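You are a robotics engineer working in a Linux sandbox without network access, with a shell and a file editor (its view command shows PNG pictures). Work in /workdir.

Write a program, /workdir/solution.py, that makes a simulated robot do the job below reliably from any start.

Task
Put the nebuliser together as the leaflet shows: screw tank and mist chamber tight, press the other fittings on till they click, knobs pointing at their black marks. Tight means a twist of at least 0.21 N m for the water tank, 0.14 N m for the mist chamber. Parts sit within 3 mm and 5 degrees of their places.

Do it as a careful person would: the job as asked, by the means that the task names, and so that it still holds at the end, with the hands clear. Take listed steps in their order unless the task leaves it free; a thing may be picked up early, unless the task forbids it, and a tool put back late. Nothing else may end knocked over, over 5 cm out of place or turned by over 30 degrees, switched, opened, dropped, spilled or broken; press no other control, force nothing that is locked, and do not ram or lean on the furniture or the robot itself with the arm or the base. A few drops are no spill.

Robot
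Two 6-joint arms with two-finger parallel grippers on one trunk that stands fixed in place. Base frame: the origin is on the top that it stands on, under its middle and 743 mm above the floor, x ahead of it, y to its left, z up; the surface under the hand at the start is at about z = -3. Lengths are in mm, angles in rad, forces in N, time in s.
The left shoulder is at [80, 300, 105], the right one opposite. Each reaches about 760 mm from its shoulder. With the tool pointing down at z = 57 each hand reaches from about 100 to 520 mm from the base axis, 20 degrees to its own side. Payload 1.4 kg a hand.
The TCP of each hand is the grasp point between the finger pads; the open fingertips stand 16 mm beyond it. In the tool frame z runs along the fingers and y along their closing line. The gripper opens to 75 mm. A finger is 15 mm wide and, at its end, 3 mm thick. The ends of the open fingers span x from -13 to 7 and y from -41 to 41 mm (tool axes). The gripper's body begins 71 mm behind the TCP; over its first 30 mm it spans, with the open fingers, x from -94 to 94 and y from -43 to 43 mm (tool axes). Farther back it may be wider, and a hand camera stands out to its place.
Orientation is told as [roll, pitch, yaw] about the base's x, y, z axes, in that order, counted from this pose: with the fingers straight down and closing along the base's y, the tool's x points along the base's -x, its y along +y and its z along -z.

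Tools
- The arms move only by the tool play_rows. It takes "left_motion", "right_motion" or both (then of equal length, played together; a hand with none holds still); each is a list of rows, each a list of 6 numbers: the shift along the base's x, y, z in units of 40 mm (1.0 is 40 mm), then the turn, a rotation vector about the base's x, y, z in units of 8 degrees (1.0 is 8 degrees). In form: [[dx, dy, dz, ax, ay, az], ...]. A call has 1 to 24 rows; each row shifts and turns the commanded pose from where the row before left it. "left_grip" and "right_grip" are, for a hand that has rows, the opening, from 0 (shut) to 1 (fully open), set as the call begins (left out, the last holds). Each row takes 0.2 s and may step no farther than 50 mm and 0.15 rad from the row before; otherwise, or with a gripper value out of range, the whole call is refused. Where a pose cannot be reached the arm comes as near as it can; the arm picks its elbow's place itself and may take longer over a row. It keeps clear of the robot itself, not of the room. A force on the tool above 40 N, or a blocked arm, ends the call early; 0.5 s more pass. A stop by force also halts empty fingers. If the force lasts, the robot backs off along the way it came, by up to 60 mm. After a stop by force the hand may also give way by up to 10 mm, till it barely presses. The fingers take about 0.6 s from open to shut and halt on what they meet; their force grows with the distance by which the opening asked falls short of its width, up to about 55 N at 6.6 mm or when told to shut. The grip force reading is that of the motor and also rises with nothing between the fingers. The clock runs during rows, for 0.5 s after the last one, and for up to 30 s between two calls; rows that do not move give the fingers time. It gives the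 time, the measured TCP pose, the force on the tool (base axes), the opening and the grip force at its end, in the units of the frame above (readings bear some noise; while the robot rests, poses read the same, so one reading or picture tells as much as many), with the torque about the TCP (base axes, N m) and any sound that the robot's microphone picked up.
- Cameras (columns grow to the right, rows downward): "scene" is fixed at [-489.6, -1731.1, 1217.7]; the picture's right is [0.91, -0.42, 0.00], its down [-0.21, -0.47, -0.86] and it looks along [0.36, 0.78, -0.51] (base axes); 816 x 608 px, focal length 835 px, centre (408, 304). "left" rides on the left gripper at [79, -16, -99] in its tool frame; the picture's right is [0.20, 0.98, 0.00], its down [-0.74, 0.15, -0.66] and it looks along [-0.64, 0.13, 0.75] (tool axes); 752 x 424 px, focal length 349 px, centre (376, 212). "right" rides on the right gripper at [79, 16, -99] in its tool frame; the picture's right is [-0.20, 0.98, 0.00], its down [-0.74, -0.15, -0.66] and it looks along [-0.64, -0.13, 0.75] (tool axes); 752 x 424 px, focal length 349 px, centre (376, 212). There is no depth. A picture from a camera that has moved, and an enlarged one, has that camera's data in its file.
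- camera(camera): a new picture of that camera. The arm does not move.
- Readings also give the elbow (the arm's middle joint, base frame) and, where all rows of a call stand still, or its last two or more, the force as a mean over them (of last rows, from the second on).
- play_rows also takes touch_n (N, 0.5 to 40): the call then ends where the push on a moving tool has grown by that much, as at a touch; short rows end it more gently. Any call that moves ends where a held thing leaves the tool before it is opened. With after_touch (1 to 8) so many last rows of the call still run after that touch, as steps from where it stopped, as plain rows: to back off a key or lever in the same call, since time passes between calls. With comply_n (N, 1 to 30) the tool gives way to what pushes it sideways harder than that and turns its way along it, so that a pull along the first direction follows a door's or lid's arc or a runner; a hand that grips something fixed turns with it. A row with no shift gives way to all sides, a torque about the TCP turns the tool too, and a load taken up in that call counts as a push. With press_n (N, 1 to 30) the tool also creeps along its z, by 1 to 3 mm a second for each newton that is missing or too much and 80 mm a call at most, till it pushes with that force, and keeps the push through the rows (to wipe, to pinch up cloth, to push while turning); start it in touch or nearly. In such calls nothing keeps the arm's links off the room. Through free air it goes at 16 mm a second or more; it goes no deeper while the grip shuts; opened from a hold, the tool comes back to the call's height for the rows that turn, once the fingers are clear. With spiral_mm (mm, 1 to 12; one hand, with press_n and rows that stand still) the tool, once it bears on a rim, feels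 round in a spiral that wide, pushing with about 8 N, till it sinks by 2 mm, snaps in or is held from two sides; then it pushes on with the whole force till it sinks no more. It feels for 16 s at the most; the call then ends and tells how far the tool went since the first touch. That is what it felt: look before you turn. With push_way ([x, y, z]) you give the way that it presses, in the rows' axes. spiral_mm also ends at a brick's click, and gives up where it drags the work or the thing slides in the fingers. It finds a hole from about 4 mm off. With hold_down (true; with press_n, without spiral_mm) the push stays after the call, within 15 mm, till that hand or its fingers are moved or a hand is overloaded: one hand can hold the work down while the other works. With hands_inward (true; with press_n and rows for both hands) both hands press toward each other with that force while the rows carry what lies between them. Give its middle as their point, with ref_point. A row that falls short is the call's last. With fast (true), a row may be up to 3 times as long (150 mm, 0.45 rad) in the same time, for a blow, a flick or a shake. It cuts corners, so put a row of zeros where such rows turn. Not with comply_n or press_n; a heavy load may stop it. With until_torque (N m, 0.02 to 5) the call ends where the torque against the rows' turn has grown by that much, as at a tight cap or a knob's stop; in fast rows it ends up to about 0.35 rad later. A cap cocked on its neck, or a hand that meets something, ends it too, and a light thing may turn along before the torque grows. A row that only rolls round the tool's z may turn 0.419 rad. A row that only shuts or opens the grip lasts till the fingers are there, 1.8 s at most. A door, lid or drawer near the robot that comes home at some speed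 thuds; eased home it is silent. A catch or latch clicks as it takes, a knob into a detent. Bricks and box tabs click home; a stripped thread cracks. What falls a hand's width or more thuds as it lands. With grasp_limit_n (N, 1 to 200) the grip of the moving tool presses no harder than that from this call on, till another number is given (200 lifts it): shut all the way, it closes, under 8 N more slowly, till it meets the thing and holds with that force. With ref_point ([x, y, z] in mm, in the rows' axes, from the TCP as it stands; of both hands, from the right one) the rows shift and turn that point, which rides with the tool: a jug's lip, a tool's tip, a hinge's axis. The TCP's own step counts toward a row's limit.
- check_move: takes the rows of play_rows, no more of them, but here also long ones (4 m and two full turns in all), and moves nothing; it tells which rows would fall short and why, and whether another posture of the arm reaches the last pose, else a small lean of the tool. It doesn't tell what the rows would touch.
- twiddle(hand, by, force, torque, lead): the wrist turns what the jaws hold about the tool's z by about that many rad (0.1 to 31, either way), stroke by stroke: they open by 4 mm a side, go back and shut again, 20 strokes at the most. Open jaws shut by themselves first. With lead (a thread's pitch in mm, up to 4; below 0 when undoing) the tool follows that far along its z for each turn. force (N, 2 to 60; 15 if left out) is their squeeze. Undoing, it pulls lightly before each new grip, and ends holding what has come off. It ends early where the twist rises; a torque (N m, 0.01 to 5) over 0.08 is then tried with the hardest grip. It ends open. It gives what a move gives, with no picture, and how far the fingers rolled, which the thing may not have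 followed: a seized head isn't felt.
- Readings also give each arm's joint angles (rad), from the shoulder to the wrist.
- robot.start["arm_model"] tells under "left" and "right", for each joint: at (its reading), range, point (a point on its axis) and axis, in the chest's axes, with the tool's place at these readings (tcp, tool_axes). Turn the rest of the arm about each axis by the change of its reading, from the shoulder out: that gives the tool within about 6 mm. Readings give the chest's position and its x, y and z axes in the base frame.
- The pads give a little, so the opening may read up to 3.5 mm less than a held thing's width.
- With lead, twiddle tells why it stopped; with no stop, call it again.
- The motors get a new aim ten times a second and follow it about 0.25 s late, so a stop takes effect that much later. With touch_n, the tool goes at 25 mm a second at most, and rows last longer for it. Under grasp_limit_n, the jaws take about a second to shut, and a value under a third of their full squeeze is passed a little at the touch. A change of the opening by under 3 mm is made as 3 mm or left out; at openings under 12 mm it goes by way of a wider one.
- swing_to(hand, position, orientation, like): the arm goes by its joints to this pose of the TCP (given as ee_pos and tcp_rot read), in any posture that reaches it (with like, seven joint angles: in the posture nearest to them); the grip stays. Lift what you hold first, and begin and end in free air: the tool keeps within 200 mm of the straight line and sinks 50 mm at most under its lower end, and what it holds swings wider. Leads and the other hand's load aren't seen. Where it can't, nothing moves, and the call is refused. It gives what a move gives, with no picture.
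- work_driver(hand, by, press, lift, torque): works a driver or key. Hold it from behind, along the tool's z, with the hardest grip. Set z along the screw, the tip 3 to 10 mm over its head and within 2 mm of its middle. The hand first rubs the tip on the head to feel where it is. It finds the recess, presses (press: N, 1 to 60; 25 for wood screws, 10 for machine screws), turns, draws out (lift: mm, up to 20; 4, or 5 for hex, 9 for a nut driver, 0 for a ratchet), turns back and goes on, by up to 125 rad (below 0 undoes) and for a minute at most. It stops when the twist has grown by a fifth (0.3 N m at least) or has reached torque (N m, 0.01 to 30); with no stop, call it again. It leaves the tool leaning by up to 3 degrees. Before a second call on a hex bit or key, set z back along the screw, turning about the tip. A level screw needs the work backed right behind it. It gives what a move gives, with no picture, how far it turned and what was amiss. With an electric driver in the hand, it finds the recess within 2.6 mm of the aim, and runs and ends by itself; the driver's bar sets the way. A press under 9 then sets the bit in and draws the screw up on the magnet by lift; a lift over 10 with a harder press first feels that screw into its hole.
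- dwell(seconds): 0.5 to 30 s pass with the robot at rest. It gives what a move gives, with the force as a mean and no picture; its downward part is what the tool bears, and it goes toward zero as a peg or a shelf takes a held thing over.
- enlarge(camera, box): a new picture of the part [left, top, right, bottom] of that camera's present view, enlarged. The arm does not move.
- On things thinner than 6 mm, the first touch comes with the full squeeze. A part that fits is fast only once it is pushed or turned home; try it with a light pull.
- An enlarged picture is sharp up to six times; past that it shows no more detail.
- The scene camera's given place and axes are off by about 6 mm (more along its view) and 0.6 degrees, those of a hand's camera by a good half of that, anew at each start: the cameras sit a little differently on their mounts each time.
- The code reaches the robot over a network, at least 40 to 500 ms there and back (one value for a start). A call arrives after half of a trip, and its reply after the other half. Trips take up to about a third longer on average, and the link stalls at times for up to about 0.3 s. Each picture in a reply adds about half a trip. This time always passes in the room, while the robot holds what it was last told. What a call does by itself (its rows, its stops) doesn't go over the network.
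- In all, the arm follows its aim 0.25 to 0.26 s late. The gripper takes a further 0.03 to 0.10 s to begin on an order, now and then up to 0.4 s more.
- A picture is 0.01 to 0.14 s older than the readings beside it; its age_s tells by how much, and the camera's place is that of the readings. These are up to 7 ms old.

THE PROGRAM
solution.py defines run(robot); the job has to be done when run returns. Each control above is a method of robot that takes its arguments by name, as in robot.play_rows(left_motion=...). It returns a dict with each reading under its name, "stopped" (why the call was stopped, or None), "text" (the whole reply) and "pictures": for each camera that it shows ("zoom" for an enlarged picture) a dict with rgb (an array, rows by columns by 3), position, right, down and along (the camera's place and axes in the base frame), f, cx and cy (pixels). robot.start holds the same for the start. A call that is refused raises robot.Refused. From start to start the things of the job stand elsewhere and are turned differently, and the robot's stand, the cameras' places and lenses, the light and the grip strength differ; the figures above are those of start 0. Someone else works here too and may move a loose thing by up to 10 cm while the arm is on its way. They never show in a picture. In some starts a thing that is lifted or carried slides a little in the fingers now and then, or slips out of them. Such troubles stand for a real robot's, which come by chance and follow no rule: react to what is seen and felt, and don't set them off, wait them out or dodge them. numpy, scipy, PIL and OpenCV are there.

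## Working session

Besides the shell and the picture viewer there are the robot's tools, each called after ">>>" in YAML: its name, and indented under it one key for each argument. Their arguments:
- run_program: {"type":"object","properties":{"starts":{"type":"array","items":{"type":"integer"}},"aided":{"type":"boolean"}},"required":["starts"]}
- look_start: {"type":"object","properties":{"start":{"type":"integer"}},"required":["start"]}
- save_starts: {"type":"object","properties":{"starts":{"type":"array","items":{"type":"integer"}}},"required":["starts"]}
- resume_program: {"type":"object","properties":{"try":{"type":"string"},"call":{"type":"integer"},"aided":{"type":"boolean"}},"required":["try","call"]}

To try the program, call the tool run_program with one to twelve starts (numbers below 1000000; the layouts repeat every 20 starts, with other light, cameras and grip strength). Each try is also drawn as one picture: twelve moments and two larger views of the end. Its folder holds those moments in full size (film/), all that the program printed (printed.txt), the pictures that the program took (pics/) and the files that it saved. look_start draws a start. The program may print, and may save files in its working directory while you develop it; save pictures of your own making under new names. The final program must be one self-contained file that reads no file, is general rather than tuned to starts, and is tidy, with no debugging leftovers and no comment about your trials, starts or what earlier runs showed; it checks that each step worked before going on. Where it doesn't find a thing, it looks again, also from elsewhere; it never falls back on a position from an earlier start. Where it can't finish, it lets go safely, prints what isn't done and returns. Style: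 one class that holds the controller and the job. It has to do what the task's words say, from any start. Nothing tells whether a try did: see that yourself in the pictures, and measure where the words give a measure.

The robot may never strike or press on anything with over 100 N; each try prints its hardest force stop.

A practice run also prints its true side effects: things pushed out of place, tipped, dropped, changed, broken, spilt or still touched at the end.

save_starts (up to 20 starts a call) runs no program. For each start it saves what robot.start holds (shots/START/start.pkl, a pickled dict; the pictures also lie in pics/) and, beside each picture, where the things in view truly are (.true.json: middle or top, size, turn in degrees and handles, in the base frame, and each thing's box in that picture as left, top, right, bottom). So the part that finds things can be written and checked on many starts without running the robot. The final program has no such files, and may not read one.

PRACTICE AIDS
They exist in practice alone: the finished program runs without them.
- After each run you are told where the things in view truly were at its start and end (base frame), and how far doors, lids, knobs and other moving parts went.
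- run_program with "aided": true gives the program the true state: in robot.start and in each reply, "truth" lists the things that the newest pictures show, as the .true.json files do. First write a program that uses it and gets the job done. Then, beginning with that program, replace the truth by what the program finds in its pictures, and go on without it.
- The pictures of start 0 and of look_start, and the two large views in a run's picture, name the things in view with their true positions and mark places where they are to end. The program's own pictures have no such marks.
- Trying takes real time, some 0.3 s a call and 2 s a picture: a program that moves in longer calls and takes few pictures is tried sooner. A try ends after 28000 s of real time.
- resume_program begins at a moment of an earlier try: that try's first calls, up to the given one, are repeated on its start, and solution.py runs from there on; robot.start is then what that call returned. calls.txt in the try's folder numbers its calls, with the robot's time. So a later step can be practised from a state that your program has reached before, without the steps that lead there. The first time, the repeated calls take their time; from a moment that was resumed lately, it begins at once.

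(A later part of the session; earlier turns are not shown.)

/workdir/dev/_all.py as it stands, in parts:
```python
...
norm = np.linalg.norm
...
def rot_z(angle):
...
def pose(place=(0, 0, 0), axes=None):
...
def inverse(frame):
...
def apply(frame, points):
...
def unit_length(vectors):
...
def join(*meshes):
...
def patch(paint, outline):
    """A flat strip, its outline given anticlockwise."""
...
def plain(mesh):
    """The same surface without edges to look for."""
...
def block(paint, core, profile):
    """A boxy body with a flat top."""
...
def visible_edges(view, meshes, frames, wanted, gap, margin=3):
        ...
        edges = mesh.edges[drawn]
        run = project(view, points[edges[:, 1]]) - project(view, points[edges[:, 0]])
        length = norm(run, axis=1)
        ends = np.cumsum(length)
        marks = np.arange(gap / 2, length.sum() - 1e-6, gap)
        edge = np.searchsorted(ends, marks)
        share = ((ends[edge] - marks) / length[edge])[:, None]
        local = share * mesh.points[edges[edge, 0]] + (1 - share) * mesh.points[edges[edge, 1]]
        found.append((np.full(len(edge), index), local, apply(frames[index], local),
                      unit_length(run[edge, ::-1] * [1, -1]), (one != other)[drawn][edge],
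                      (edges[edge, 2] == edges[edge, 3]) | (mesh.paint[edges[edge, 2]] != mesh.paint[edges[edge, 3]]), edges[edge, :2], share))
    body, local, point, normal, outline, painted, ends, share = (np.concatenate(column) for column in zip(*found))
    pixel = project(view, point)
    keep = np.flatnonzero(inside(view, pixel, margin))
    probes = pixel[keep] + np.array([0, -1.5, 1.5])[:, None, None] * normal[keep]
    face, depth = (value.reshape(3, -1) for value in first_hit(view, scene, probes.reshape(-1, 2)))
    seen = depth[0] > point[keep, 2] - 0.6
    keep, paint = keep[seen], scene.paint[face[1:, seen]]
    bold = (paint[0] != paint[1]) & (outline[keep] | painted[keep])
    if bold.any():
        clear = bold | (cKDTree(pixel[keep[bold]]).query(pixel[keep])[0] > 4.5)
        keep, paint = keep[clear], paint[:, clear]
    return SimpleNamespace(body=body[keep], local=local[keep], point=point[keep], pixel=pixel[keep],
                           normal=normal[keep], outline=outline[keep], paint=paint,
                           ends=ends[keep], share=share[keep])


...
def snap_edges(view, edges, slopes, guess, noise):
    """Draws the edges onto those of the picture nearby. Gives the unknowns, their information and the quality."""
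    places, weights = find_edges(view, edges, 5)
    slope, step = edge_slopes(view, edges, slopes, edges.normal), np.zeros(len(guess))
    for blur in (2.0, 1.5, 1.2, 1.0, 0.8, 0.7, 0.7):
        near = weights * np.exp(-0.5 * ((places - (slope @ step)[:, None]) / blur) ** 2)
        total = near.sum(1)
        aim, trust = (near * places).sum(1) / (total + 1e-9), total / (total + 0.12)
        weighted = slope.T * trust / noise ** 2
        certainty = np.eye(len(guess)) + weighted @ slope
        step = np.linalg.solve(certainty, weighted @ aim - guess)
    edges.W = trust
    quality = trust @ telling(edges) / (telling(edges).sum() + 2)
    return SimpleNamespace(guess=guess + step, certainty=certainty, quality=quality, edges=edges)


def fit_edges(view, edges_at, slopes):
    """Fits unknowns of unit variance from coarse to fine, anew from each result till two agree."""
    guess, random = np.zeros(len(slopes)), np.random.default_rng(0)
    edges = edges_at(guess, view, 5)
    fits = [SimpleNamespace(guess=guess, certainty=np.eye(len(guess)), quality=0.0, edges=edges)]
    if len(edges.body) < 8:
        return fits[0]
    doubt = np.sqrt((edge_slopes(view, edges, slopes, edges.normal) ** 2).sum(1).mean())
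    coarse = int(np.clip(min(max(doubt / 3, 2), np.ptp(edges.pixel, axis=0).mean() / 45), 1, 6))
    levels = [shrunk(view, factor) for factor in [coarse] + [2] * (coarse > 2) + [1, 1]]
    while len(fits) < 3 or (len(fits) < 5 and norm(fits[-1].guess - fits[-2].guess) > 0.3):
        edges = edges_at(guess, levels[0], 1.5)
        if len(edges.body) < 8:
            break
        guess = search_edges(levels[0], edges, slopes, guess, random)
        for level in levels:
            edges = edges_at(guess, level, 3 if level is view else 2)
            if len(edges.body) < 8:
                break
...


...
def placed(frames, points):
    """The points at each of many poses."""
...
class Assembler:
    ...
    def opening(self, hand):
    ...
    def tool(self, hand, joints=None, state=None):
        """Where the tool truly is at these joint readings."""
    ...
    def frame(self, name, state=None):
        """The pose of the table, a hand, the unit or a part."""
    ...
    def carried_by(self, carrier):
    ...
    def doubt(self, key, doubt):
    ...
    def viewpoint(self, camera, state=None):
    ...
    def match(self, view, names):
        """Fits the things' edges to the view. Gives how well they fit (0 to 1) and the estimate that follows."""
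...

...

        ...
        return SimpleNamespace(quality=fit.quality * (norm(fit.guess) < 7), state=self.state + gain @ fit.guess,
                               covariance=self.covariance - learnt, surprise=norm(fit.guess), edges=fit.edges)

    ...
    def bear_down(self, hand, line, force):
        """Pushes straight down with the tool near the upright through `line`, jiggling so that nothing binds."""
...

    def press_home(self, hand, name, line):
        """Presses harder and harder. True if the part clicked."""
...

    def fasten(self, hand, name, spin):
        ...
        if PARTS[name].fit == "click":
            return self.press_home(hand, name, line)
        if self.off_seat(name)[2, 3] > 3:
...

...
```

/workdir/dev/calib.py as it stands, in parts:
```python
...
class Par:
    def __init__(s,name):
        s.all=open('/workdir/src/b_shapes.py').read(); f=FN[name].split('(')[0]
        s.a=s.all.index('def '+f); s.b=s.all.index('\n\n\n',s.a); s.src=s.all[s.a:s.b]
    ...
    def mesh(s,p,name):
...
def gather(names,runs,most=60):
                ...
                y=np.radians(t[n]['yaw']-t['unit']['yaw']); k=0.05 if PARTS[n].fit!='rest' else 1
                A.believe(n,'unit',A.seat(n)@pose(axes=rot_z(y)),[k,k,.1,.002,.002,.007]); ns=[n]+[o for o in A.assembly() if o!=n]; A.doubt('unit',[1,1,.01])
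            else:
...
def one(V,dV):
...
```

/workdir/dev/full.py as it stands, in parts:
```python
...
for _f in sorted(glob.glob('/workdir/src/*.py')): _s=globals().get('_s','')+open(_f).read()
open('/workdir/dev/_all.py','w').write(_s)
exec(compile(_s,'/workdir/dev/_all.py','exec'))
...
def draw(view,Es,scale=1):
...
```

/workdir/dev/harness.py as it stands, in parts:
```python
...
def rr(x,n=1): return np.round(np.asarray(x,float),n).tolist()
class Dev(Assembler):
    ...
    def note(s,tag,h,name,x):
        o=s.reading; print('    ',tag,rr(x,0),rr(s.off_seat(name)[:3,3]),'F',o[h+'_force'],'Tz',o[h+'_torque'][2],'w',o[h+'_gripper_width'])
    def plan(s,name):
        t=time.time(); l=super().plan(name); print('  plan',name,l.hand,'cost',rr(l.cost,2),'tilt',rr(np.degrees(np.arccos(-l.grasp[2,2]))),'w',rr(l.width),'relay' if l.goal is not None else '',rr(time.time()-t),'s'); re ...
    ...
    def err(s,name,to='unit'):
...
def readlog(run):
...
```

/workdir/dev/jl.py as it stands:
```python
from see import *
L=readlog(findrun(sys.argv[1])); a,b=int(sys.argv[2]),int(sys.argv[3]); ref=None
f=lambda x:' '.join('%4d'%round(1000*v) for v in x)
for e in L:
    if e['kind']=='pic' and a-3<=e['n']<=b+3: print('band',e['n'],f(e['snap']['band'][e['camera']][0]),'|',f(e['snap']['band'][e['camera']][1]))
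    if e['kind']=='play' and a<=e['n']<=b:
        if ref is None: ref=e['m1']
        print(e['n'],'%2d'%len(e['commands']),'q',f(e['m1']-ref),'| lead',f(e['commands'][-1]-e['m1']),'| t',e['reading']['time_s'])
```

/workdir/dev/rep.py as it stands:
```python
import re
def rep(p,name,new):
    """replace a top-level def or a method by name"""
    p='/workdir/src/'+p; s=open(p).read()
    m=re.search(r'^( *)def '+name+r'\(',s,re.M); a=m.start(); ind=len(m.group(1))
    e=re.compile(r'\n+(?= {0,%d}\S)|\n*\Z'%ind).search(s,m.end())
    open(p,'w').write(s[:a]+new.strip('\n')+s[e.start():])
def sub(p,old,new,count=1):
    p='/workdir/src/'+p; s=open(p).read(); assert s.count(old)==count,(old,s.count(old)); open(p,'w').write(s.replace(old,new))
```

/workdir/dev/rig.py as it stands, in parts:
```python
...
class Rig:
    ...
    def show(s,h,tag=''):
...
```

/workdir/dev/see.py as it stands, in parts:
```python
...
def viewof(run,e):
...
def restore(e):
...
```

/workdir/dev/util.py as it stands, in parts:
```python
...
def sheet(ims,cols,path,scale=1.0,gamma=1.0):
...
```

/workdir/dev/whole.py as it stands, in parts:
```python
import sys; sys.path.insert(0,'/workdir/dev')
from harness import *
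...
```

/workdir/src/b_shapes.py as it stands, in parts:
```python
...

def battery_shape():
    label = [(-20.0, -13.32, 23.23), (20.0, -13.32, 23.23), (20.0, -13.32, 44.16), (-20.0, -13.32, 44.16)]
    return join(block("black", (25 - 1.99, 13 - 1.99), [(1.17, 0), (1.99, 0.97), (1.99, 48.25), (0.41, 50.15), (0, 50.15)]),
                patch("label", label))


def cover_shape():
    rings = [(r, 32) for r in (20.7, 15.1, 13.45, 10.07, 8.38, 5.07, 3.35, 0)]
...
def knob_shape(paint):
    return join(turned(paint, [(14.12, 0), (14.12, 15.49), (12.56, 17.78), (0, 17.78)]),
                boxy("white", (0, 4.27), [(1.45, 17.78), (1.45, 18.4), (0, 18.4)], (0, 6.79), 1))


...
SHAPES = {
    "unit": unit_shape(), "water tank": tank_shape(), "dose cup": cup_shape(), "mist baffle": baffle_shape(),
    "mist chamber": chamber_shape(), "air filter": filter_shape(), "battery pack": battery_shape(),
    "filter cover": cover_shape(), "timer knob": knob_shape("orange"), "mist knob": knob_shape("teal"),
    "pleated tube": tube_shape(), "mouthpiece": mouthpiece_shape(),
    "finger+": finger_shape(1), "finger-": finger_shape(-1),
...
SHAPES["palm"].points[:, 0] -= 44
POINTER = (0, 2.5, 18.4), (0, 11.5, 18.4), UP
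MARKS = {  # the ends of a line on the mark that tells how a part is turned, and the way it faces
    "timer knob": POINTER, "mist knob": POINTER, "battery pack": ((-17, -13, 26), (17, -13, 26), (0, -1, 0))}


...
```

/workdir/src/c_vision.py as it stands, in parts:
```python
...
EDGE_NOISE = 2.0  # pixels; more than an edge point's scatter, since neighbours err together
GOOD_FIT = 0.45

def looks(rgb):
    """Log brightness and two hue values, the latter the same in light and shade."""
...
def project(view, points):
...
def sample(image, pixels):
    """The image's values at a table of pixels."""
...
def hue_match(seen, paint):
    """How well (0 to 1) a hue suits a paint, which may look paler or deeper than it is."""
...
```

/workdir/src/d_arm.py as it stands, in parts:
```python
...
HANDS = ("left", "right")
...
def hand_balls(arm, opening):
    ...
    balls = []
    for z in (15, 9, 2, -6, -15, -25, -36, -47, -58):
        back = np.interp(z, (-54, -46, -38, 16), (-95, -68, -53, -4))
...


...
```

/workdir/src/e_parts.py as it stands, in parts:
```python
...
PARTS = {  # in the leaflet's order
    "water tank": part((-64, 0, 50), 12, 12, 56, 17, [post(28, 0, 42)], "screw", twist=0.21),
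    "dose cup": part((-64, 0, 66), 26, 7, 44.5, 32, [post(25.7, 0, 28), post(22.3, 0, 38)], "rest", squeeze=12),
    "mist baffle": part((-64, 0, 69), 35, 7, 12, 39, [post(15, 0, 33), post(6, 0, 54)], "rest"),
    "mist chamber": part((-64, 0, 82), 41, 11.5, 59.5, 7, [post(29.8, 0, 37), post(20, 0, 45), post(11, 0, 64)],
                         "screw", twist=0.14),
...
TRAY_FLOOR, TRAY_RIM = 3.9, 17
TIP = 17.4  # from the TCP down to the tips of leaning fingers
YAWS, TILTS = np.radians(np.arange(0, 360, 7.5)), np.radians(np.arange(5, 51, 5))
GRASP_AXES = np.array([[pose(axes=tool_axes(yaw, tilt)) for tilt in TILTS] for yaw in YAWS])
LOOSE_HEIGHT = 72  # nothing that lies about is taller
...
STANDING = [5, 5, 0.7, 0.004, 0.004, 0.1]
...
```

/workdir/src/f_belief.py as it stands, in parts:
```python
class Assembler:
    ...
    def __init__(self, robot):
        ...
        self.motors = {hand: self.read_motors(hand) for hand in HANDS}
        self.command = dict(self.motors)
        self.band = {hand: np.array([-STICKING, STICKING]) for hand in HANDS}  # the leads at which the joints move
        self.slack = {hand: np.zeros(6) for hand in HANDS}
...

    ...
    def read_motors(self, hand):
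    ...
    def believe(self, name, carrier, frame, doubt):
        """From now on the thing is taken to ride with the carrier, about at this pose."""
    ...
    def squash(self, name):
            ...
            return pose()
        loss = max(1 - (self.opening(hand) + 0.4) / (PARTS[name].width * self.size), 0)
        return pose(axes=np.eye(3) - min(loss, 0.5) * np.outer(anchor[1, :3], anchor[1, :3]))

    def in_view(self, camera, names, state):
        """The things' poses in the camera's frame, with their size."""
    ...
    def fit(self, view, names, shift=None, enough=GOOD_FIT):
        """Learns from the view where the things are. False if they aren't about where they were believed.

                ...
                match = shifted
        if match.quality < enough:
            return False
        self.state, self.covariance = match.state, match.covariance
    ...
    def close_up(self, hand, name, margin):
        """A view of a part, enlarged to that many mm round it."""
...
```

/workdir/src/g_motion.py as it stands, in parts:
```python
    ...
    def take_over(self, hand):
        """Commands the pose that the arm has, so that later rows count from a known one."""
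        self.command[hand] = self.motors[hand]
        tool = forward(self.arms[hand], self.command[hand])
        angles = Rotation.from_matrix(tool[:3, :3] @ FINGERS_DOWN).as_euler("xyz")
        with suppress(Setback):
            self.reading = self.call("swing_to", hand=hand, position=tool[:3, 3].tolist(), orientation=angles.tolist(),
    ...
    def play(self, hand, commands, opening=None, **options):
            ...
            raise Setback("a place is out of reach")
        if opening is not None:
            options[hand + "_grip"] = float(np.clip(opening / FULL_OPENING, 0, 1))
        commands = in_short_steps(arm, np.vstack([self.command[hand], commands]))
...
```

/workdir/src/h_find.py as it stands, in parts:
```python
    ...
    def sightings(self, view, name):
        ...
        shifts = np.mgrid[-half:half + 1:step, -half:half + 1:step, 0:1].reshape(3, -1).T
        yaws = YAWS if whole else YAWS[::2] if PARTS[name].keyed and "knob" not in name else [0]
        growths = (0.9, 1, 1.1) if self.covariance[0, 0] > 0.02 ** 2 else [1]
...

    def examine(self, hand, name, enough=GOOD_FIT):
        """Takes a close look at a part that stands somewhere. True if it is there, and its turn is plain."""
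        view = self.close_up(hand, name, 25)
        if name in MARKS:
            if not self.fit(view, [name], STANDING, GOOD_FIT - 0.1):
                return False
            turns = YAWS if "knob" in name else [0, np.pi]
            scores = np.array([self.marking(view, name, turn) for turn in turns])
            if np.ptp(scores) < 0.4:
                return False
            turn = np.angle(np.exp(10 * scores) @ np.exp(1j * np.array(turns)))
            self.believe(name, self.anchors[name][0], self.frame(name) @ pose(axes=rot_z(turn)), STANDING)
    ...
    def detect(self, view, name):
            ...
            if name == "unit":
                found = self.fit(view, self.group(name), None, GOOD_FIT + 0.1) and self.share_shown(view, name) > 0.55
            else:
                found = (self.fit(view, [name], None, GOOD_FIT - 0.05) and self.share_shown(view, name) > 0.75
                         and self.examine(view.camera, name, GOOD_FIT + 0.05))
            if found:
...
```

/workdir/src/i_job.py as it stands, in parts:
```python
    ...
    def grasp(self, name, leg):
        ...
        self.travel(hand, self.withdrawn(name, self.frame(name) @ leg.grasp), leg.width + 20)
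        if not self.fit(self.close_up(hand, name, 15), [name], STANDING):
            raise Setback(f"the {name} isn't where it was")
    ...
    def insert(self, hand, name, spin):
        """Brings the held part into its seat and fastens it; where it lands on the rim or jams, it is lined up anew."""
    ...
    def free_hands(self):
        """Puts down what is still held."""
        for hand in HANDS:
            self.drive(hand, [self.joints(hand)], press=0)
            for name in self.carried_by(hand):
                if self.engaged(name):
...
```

View /workdir/pics/a.png

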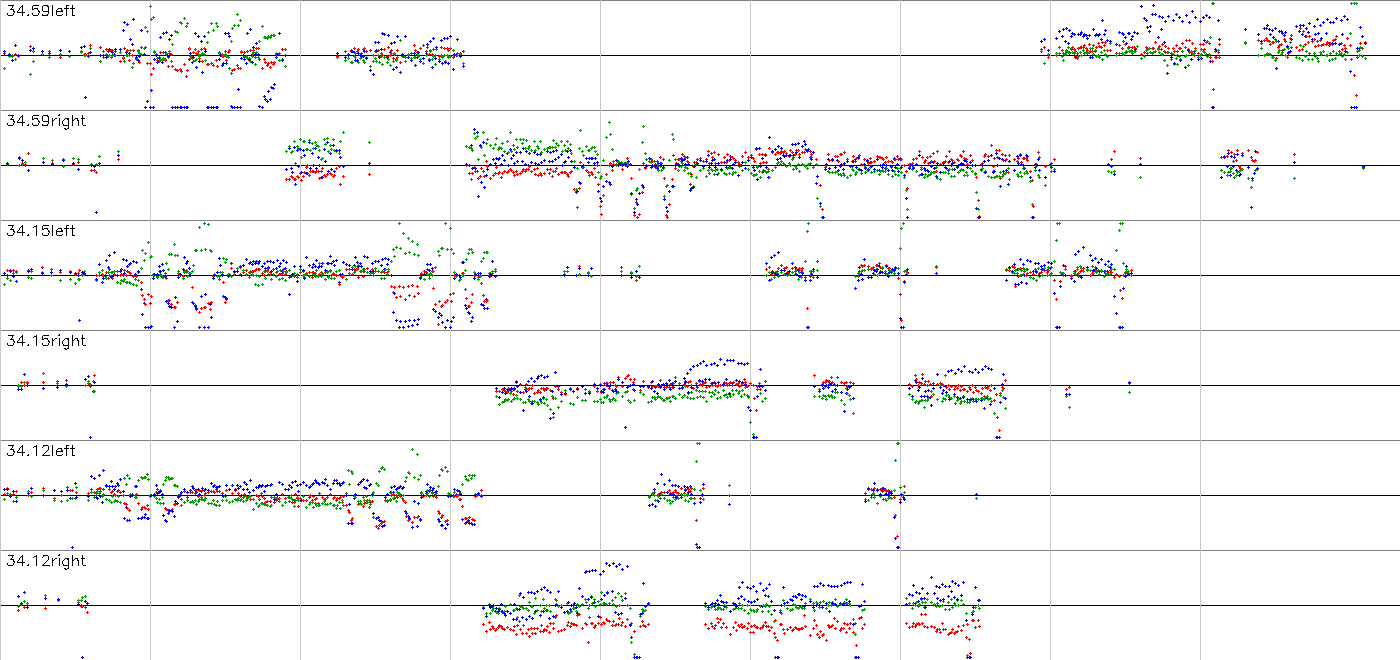

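```bash
cd /workdir/dev && export OMP_NUM_THREADS=1 OPENBLAS_NUM_THREADS=1; cat > /tmp/e3.py <<'EOF'
import sys; sys.path.insert(0,'/workdir/dev')
from rep import *
sub('g_motion.py','''        """Commands the pose that the arm has, so that later rows count from a known one."""
        self.command[hand] = self.motors[hand]
''','''        """Commands the pose that the arm has, so that later rows count from a known one.

        That is needed after a stop, which changes the commanded poses of both arms."""
        self.in_charge, self.command[hand] = hand, self.read_motors(hand)
''')
sub('g_motion.py','''        if opening is not None:
            options[hand + "_grip"]''','''        if hand != self.in_charge:
            self.take_over(hand)
        if opening is not None:
            options[hand + "_grip"]''')
sub('f_belief.py','''        self.command = dict(self.motors)
''','''        self.command, self.in_charge = {}, None
''')
sub('i_job.py','''            for hand in HANDS:
                self.take_over(hand)
''','')
sub('e_parts.py','TIP = 17.4','TIP = 18.9')
sub('d_arm.py','for z in (15, 9, 2,','for z in (16, 9, 2,')
EOF
python /tmp/e3.py; sed -i 's/A.assembly()/A.group("unit")/' calib.py; python see.py 34.18 list 420 450; K=1.0 python see.py 34.18 $(python see.py 34.18 list 425 460 | tr ';' '\n' | grep pack | awk '{print $1}' | uniq | sed -n '1p;4p' | tr '\n' ' ')
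```

```text
427 ry pack 0.62/0.9; 427 ry pack 0.62/0.4; 430 ry pack 0.52/0.5; 430 ry pack 0.54/0.1; 430 unit+ 0.69/1.2; 430 unit+ 0.69/1.0; 439 ry pack 0.55/0.6; 439 ry pack 0.56/0.1; 439 unit+ 0.72/1.2; 442 ry pack 0.55/0.8; 442 ry pack 0.58/0.4; 444 ry pack 0.59/0.5; 444 ry pack 0.59/0.0; 446 ry pack 0.48/0.2; 446 ry pack 0.51/0.4; 446 unit+ 0.73/1.3; 446 unit+ 0.71/1.2
427 battery pack [0.62, 0.38]; 442 battery pack [0.58, 0.4]; drawn
```

View /workdir/pics/a.png

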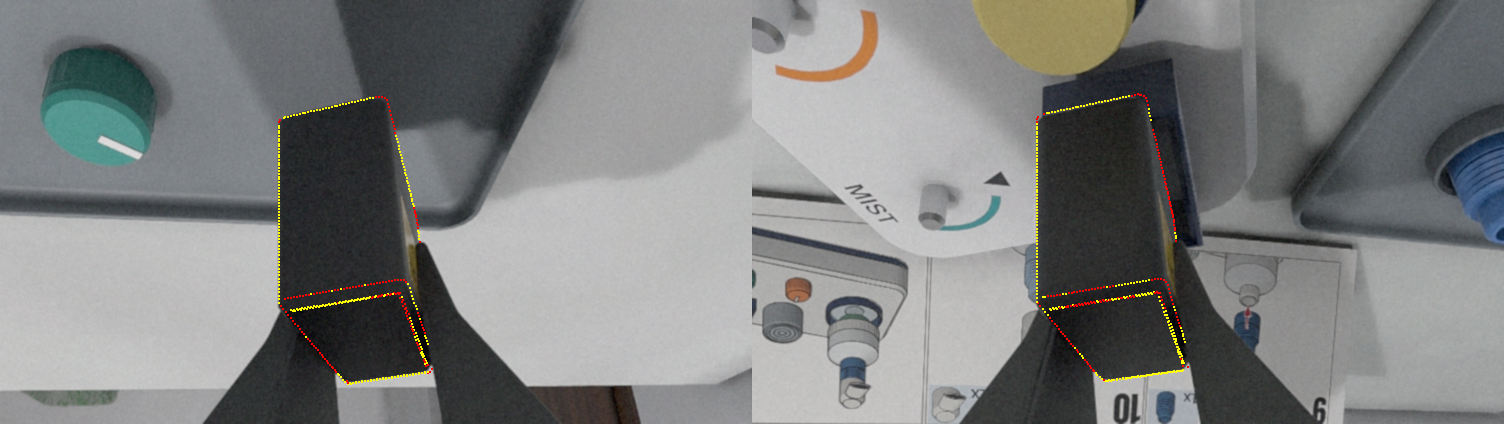

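```bash
cd /workdir/dev && export OMP_NUM_THREADS=1 OPENBLAS_NUM_THREADS=1; cat > /tmp/e4.py <<'EOF'
import sys; sys.path.insert(0,'/workdir/dev')
from rep import *
rep('b_shapes.py','battery_shape','''
def battery_shape():
    label = np.array([(-20.0, -13.32, 23.23), (20.0, -13.32, 23.23), (20.0, -13.32, 44.16), (-20.0, -13.32, 44.16)])
    bend = 2.2 * np.array([(0, 0), (1 / 2, 1 / 7), (6 / 7, 1 / 2), (1, 1)])
    return join(block("black", (22.8, 10.8), np.vstack([bend, [0, 50.0] + bend[::-1] * [1, -1]])),
                patch("label", label), patch("label", label * [-1, -1, 1]))
''')
EOF
python /tmp/e4.py; N=70 IT=5 python calib.py battery 34 save | tail -8; cat > t_align2.py <<'EOF'
# re-fits the held part in the pictures before each ALIGN with the present models
from see import *
from multiprocessing import Pool
cv2.setNumThreads(1)
def one(d):
    run=os.path.basename(d); R=[]; M=[]
    for e in readlog(run):
        if e['kind']=='match': M.append(e)
        if e['kind']=='align' and e['err'] and any(k in e['name'] for k in os.environ.get('P',' ,mouth').split(',')):
            n=e['name']; m=M[-1]; A=restore(m); v=viewof(run,m); A.fit(v,m['names']); A.doubt(n,[3,3,3,.02,.02,.01]); r=A.match(v,[n]); A.state=r.state
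            A.robot=SimpleNamespace(truth=m['truth']); er=Dev.err(A,n); T=A.tool(m['camera']); y=unit_length(T[:3,1]*[1,1,0]); x=np.cross(y,UP)
            ray=apply(A.frame(n),PARTS[n].height/2*UP)-A.viewpoint(m['camera'])[:3,3]
            R.append((n,[er[:3]@x,er[:3]@y,er[2],100*(er[:3]@ray)/(ray@ray),np.degrees(A.frame(n)[:3,2]@x),10*r.quality]))
    return R
R=sum(Pool(2).map(one,sum((glob.glob(f'/workdir/runs/{int(r):03d}_*') for r in sys.argv[1:]),[])),[])
print('ahead side up depth% lean 10q')
for n in PARTS:
    a=np.array([r for k,r in R if k==n])
    if len(a): print('%-13s'%n,len(a),'mean',rr(a.mean(0)),'sd',rr(a.std(0)))
EOF
python t_align2.py 34
```

```text
3 69 70 [0.69  0.495 1.534]
4 69 70 [0.691 0.493 1.528]
def battery_shape():
    label = np.array([(-20.00, -13.20, 23.24), (20.00, -13.20, 23.24), (20.00, -13.20, 43.95), (-20.00, -13.20, 43.95)])
    bend = 1.25 * np.array([(0, 0), (1 / 2, 1 / 7), (6 / 7, 1 / 2), (1, 1)])
    return join(block("black", (23.60, 11.44), np.vstack([bend, [0, 50.07] + bend[::-1] * [1, -1]])),
                patch("label", label), patch("label", label * [-1, -1, 1]))
ahead side up depth% lean 10q
water tank    10 mean [-0.4, -0.2, 0.6, -0.5, 0.4, 6.2] sd [0.8, 0.3, 0.7, 0.5, 0.5, 0.4]
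dose cup      10 mean [-0.5, 0.1, 0.7, -0.6, 0.1, 6.1] sd [1.1, 0.5, 1.2, 1.2, 0.2, 0.5]
mist baffle   10 mean [0.3, 0.2, 0.5, -0.0, 0.0, 6.9] sd [0.5, 0.3, 0.5, 0.4, 0.2, 0.3]
mist chamber  20 mean [0.7, 0.2, 0.1, 0.5, 0.0, 6.7] sd [0.6, 0.5, 0.6, 0.6, 0.2, 0.5]
air filter    10 mean [-1.5, 0.1, 1.1, -1.4, 0.1, 6.1] sd [0.8, 0.6, 0.8, 0.7, 0.2, 0.7]
battery pack  16 mean [2.4, -0.1, -1.6, 2.1, -0.8, 5.9] sd [1.0, 0.5, 0.5, 0.7, 1.6, 0.9]
filter cover  20 mean [-0.2, -0.0, 0.5, -0.3, 0.0, 7.4] sd [0.4, 0.4, 0.4, 0.3, 0.1, 0.4]
timer knob    10 mean [0.6, -0.1, -0.2, 0.5, 0.1, 6.5] sd [0.4, 0.4, 0.4, 0.2, 0.1, 0.6]
mist knob     10 mean [1.0, -0.1, -0.6, 0.9, -0.1, 6.5] sd [0.5, 0.6, 0.6, 0.5, 0.2, 0.5]
pleated tube  10 mean [1.0, 0.2, -0.2, 0.7, 0.1, 6.8] sd [0.5, 0.3, 0.7, 0.4, 0.3, 0.2]
mouthpiece    10 mean [-0.5, -0.4, 0.7, -0.6, -0.1, 6.8] sd [0.7, 0.5, 0.5, 0.5, 0.2, 0.4]
```

```bash
cd /workdir/dev && export OMP_NUM_THREADS=1 OPENBLAS_NUM_THREADS=1; cat > /tmp/t.py <<'EOF'
import sys; sys.path.insert(0,'/workdir/dev')
from see import *
ims=[]
for d in sorted(glob.glob('/workdir/runs/034_*')):
    run=os.path.basename(d); M=[]
    for e in readlog(run):
        if e['kind']=='match': M.append(e)
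        if e['kind']=='align' and 'batt' in e['name']:
            n=e['name']; m=M[-1]; A=restore(m); v=viewof(run,m); u=A.match(v,m['names']); A.fit(v,m['names']); A.doubt(n,[3,3,3,.02,.02,.01]); r=A.match(v,[n]); A.state=r.state
            A.robot=SimpleNamespace(truth=m['truth']); er=Dev.err(A,n); T=A.tool(m['camera']); y=unit_length(T[:3,1]*[1,1,0]); x=np.cross(y,UP)
            print(run,m['pic'],rr([er[:3]@x,er[:3]@y,er[2]]),'dir',rr(x@A.frame(n)[:3,:3],2),'tilt',er[3:5],'size',rr(np.array(m['truth'][n]['size'])/m['truth']['unit']['size'][0]*230),'q',rr(r.quality,2),'tcp',rr(apply(inverse(A.frame(n)),T[:3,3])),'w',A.opening(m['camera'])/A.size//.1/10)
            if run[-2:] in('18','10'): ims.append(draw(v,[r.edges,u.edges],2)[100:,400:1150])
            break
sheet(ims,2,'/workdir/pics/a.png')
EOF
python /tmp/t.py
```

```text
034_start10 391 [2.9, 0.1, -1.8] dir [1.0, -0.02, 0.01] tilt [0.5, 1] size [49.7, 26.3, 49.7] q 0.64 tcp [-0.6, 0.1, 42.7] w 25.5
034_start11 374 [2.2, 0.4, -1.2] dir [-0.02, -1.0, 0.0] tilt [0.1, 1] size [50.4, 26.3, 50.4] q 0.72 tcp [0.0, 0.9, 40.4] w 49.1
034_start12 419 [3.2, -1.3, -0.7] dir [-0.01, 1.0, 0.0] tilt [0.3, 1] size [50.4, 25.7, 50.4] q 0.76 tcp [-0.1, -1.0, 43.0] w 49.2
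034_start13 372 [1.9, -0.0, -1.6] dir [-0.01, -1.0, 0.01] tilt [0.5, 1] size [50.0, 25.6, 50.0] q 0.72 tcp [0.0, 0.7, 39.8] w 49.1
034_start15 490 [2.3, 1.0, -0.9] dir [0.02, -1.0, 0.01] tilt [0.6, 1] size [49.7, 25.9, 49.7] q 0.67 tcp [-0.1, 2.2, 40.8] w 48.8
034_start18 439 [2.7, -0.3, -2.4] dir [1.0, -0.03, -0.05] tilt [3.0, 0] size [49.6, 26.4, 49.6] q 0.52 tcp [-0.2, 0.5, 42.3] w 25.4
034_start54 456 [1.1, -0.1, -1.5] dir [-1.0, -0.01, -0.05] tilt [2.8, 1] size [49.9, 26.5, 49.9] q 0.59 tcp [-4.2, 0.2, 38.6] w 25.4
034_start56 405 [0.2, -0.7, -1.3] dir [-1.0, -0.01, 0.01] tilt [1.1, 1] size [50.0, 26.0, 50.0] q 0.59 tcp [-2.0, 0.1, 37.4] w 25.2
034_start57 410 [0.8, 0.3, -0.8] dir [-1.0, 0.0, 0.01] tilt [1.2, 1] size [49.6, 26.4, 49.6] q 0.49 tcp [0.9, -0.1, 42.0] w 25.2
034_start59 543 [1.9, -0.3, -2.2] dir [1.0, -0.01, 0.01] tilt [0.8, 1] size [49.9, 26.5, 49.9] q 0.57 tcp [-1.1, -0.1, 41.7] w 25.2
```

View /workdir/pics/a.png

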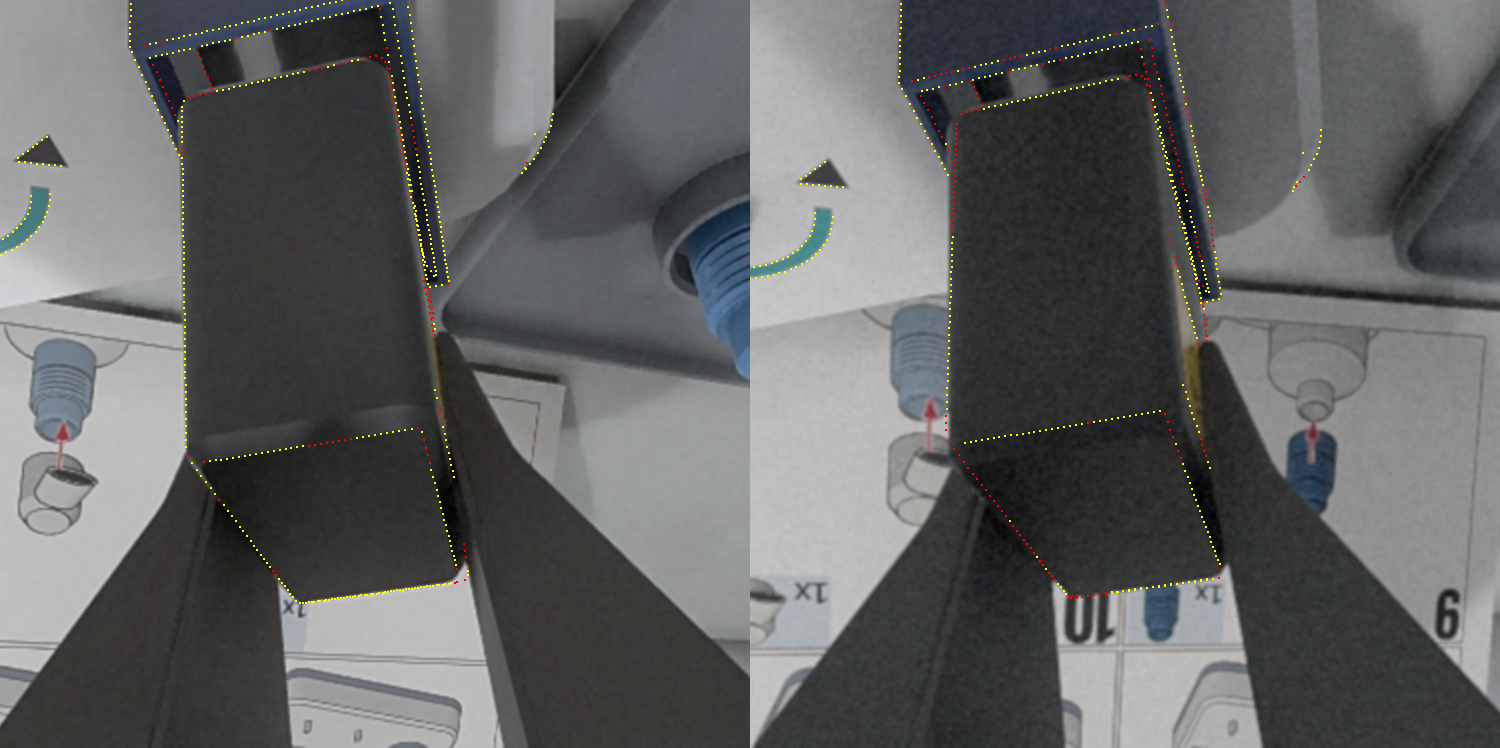

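```bash
cd /workdir/dev && export OMP_NUM_THREADS=1 OPENBLAS_NUM_THREADS=1; cat > /tmp/e4.py <<'EOF'
import sys; sys.path.insert(0,'/workdir/dev')
from rep import *
rep('b_shapes.py','battery_shape','''
def battery_shape():
    label = np.array([(-20, -13.2, 23.2), (20, -13.2, 23.2), (20, -13.2, 44), (-20, -13.2, 44)])
    body = block("black", (22, 10), [(0, 0), (1.5, 0.4), (2.6, 1.5), (3, 3), (3, 47), (2.6, 48.5), (1.5, 49.6), (0, 50)])
    body.sharp[:] = False
    return join(body, patch("label", label), patch("label", label * [-1, -1, 1]))
''')
sub('b_shapes.py','[(14.12, 0), (14.12, 15.49), (12.56, 17.78), (0, 17.78)]','[(14.03, 0), (14.03, 15.45), (12.48, 17.7), (0, 17.7)]')
sub('b_shapes.py','(1.45, 17.78), (1.45, 18.4)','(1.45, 17.7), (1.45, 18.4)')
sub('f_belief.py','(self.opening(hand) + 0.4)','(self.opening(hand) + 0.9)')
EOF
python /tmp/e4.py; python /tmp/t.py | cut -c1-95; P=filter,knob python t_align2.py 34
```

```text
034_start10 391 [1.1, 0.2, -0.7] dir [1.0, -0.0, 0.0] tilt [0.3, 1] size [49.7, 26.3, 49.7] q 0
034_start11 374 [0.8, 0.2, -0.1] dir [-0.01, -1.0, -0.0] tilt [0.3, 1] size [50.4, 26.3, 50.4] 
034_start12 419 [1.6, -1.2, 0.2] dir [0.0, 1.0, -0.0] tilt [0.1, 1] size [50.4, 25.7, 50.4] q 0
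034_start13 372 [0.4, -0.2, -0.5] dir [-0.0, -1.0, 0.01] tilt [0.5, 1] size [50.0, 25.6, 50.0] 
034_start15 490 [1.0, 0.9, 0.4] dir [0.02, -1.0, -0.0] tilt [0.3, 1] size [49.7, 25.9, 49.7] q 
034_start18 439 [0.2, -0.0, -0.3] dir [1.0, -0.01, 0.01] tilt [0.6, 0] size [49.6, 26.4, 49.6] 
034_start54 456 [0.4, -0.2, 0.2] dir [-1.0, -0.01, 0.02] tilt [1.1, 1] size [49.9, 26.5, 49.9] 
034_start56 405 [-0.9, -0.6, -0.1] dir [-1.0, -0.01, 0.01] tilt [0.5, 1] size [50.0, 26.0, 50.0
034_start57 410 [0.1, 0.1, 0.3] dir [-1.0, -0.01, 0.03] tilt [2.1, 1] size [49.6, 26.4, 49.6] q
034_start59 543 [0.3, -0.1, -1.0] dir [1.0, -0.0, 0.0] tilt [0.2, 1] size [49.9, 26.5, 49.9] q 
ahead side up depth% lean 10q
air filter    10 mean [-0.3, -0.0, 0.3, -0.3, -0.1, 6.9] sd [0.5, 0.5, 0.6, 0.4, 0.3, 0.5]
filter cover  20 mean [-0.2, 0.0, 0.4, -0.3, 0.0, 7.4] sd [0.4, 0.4, 0.4, 0.2, 0.1, 0.4]
timer knob    10 mean [0.0, -0.0, 0.2, -0.1, -0.0, 6.4] sd [0.4, 0.4, 0.4, 0.2, 0.1, 0.6]
mist knob     10 mean [0.5, -0.1, -0.2, 0.4, -0.1, 6.3] sd [0.5, 0.5, 0.6, 0.5, 0.2, 0.5]
```

```bash
cd /workdir/dev && export OMP_NUM_THREADS=1 OPENBLAS_NUM_THREADS=1; cat > /tmp/e5.py <<'EOF'
import sys; sys.path.insert(0,'/workdir/dev')
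from rep import *
sub('b_shapes.py','''POINTER = (0, 2.5, 18.4), (0, 11.5, 18.4), UP
MARKS = {  # the ends of a line on the mark that tells how a part is turned, and the way it faces
    "timer knob": POINTER, "mist knob": POINTER, "battery pack": ((-17, -13, 26), (17, -13, 26), (0, -1, 0))}
''','''POINTER = np.linspace((0, 2.5, 18.4), (0, 11.5, 18.4), 12)
''')
rep('h_find.py','marking','''
    def pointer_turn(self, view, name):
        """How far a knob's white pointer lies round from where it is believed; None if it doesn't show."""
        frames = self.in_view(view.camera, [name], self.state)[0] @ np.array([pose(axes=rot_z(yaw)) for yaw in YAWS])
        seen = looks(sample(view.rgb, project(view, placed(frames, POINTER))))
        scores = (hue_match(seen, PAINT["white"]) - hue_match(seen, SHAPES[name].paint[0])).mean(1)
        return np.angle(np.exp(10 * scores) @ np.exp(1j * YAWS)) if np.ptp(scores) > 0.4 else None
''')
rep('h_find.py','examine','''
    def examine(self, hand, name, enough=GOOD_FIT):
        """Takes a close look at a part that stands somewhere. True if it is there, and its turn is plain."""
        view = self.close_up(hand, name, 25)
        if "knob" in name:
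            turn = self.pointer_turn(view, name) if self.fit(view, [name], STANDING, FAIR_FIT) else None
            if turn is None:
                return False
            self.believe(name, self.anchors[name][0], self.frame(name) @ pose(axes=rot_z(turn)), STANDING)
        return self.fit(view, [name], STANDING, enough)
''')
sub('c_vision.py','GOOD_FIT = 0.45','FAIR_FIT, GOOD_FIT, SURE_FIT = 0.38, 0.45, 0.53')
sub('h_find.py','None, GOOD_FIT + 0.1)','None, SURE_FIT)',2)
sub('h_find.py','None, GOOD_FIT - 0.05)','None, FAIR_FIT)')
sub('h_find.py','name, GOOD_FIT + 0.05)','name, SURE_FIT)')
sub('h_find.py','''yaws = YAWS if whole else YAWS[::2] if PARTS[name].keyed and "knob" not in name else [0]''','''yaws = TURNS_TO_TRY.get(name, [0])''')
sub('e_parts.py','''GRASP_AXES =''','''TURNS_TO_TRY = {"unit": YAWS, "mouthpiece": YAWS[::2], "battery pack": YAWS[24::2]}  # the rest look round
GRASP_AXES =''')
sub('f_belief.py','''        if match.quality < enough:
''','''        if match.quality < enough - 0.07 * (names[0] == "pleated tube"):  # a holder may hide its foot
''')
sub('i_job.py','[name], STANDING):','[name], STANDING, FAIR_FIT):')
EOF
python /tmp/e5.py; cat > t_slip.py <<'EOF'
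from see import *
for d in sorted(sum((glob.glob(f'/workdir/runs/{int(r):03d}_*') for r in sys.argv[1:]),[])):
    out=[]; M={}
    for e in readlog(os.path.basename(d)):
        if e['kind']=='match' and e['names'][0] in PARTS and e['snap']['anchors'][e['names'][0]][0] in HANDS: M.setdefault(e['pic'],[]).append(e)
    prev=None
    for p,es in M.items():
        n=es[0]['names'][0]; key=(n,es[0]['snap']['anchors'][n][1].sum()); first=key!=prev; prev=key
        if len(es)>1 and (es[1]['q']>es[0]['q']+0.08 or es[0]['sur']>3.6 or max(e['q'] for e in es)<0.47): out.append(f"{n[-6:]}#{p}{'*'*first} "+'/'.join('%.2f,%.1f'%(e['q'],e['sur']) for e in es))
    print(d[-11:],'; '.join(out))
EOF
python t_slip.py 34
```

```text
034_start10 hpiece#627 0.26,0.4/0.66,0.9
034_start11 
034_start12 
034_start13 r tank#70 0.15,0.4/0.65,1.1; filter#316 0.34,0.3/0.68,0.3; y pack#375 0.16,0.6/0.55,1.3;  cover#410 0.14,0.8/0.76,0.6
034_start15 hpiece#726 0.60,0.4/0.71,1.0
034_start18 
034_start54 
034_start56 t knob#520 0.57,0.6/0.69,0.5
034_start57 filter#331 0.27,0.3/0.62,0.8
034_start59 y pack#516 0.51,0.5/0.61,0.2; hpiece#862* 0.28,4.4/0.74,6.6
```

```bash
cd /workdir/dev && export OMP_NUM_THREADS=1 OPENBLAS_NUM_THREADS=1; cat > /tmp/e6.py <<'EOF'
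import sys,re; sys.path.insert(0,'/workdir/dev')
from rep import *
p='/workdir/src/i_job.py'; s=open(p).read(); open(p,'w').write(re.sub(r' *self\.note\(.*\n','',s))
sub('c_vision.py','''        found.append((np.full(len(edge), index), local, apply(frames[index], local),
                      unit_length(run[edge, ::-1] * [1, -1]), (one != other)[drawn][edge],
                      (edges[edge, 2] == edges[edge, 3]) | (mesh.paint[edges[edge, 2]] != mesh.paint[edges[edge, 3]]), edges[edge, :2], share))
    body, local, point, normal, outline, painted, ends, share = (np.concatenate(column) for column in zip(*found))
''','''        sides = edges[edge, 2:].T
        border = (one != other)[drawn][edge] | (sides[0] == sides[1]) | (mesh.paint[sides[0]] != mesh.paint[sides[1]])
        found.append((np.full(len(edge), index), local, apply(frames[index], local),
                      unit_length(run[edge, ::-1] * [1, -1]), border))
    body, local, point, normal, border = (np.concatenate(column) for column in zip(*found))
''')
sub('c_vision.py','(outline[keep] | painted[keep])','border[keep]')
sub('c_vision.py','''normal=normal[keep], outline=outline[keep], paint=paint,
                           ends=ends[keep], share=share[keep])''','''normal=normal[keep], paint=paint)''')
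sub('c_vision.py','    edges.W = trust\n','')
sub('c_vision.py','quality=quality, edges=edges)','quality=quality)')
sub('c_vision.py','quality=0.0, edges=edges)','quality=0.0)')
sub('f_belief.py','learnt, surprise=norm(fit.guess), edges=fit.edges)','learnt)')
sub('i_job.py','def press_home(self, hand, name, line)','def press_home(self, hand, line)')
sub('i_job.py','self.press_home(hand, name, line)','self.press_home(hand, line)')
s=open('full.py').read()
s=s.replace("open('/workdir/dev/_all.py'","""for _a,_b in [('certainty, quality=quality)','certainty, quality=quality, edges=setattr(edges,"W",trust) or edges)'),('quality=0.0)','quality=0.0, edges=edges)'),
  ('- learnt)','- learnt, surprise=norm(fit.guess), edges=fit.edges)'),('turned_by += max(gained, 0.02)',"turned_by += max(gained, 0.02); self.note('turn %.3f %s' % (gained, easy), hand, name, np.degrees(turned_by))")]:
    assert _s.count(_a)==1,_a; _s=_s.replace(_a,_b)
open('/workdir/dev/_all.py'""",1)
open('full.py','w').write(s)
s=open('harness.py').read()
s=s.replace("    def plan(s,name):","""    def bear_down(s,h,line,force):
        r=super().bear_down(h,line,force)
        for n in s.carried_by(h): s.note('press',h,n,force)
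        return r
    def plan(s,name):""")
open('harness.py','w').write(s)
EOF
python /tmp/e6.py && python -c "import harness" && cd .. && printf '#!/bin/bash\ncat /workdir/src/*.py > /workdir/solution.py\n' > dev/build.sh && bash dev/build.sh && python -c "import solution" && awk 'length>120' solution.py | wc -l
```

```text
14
```

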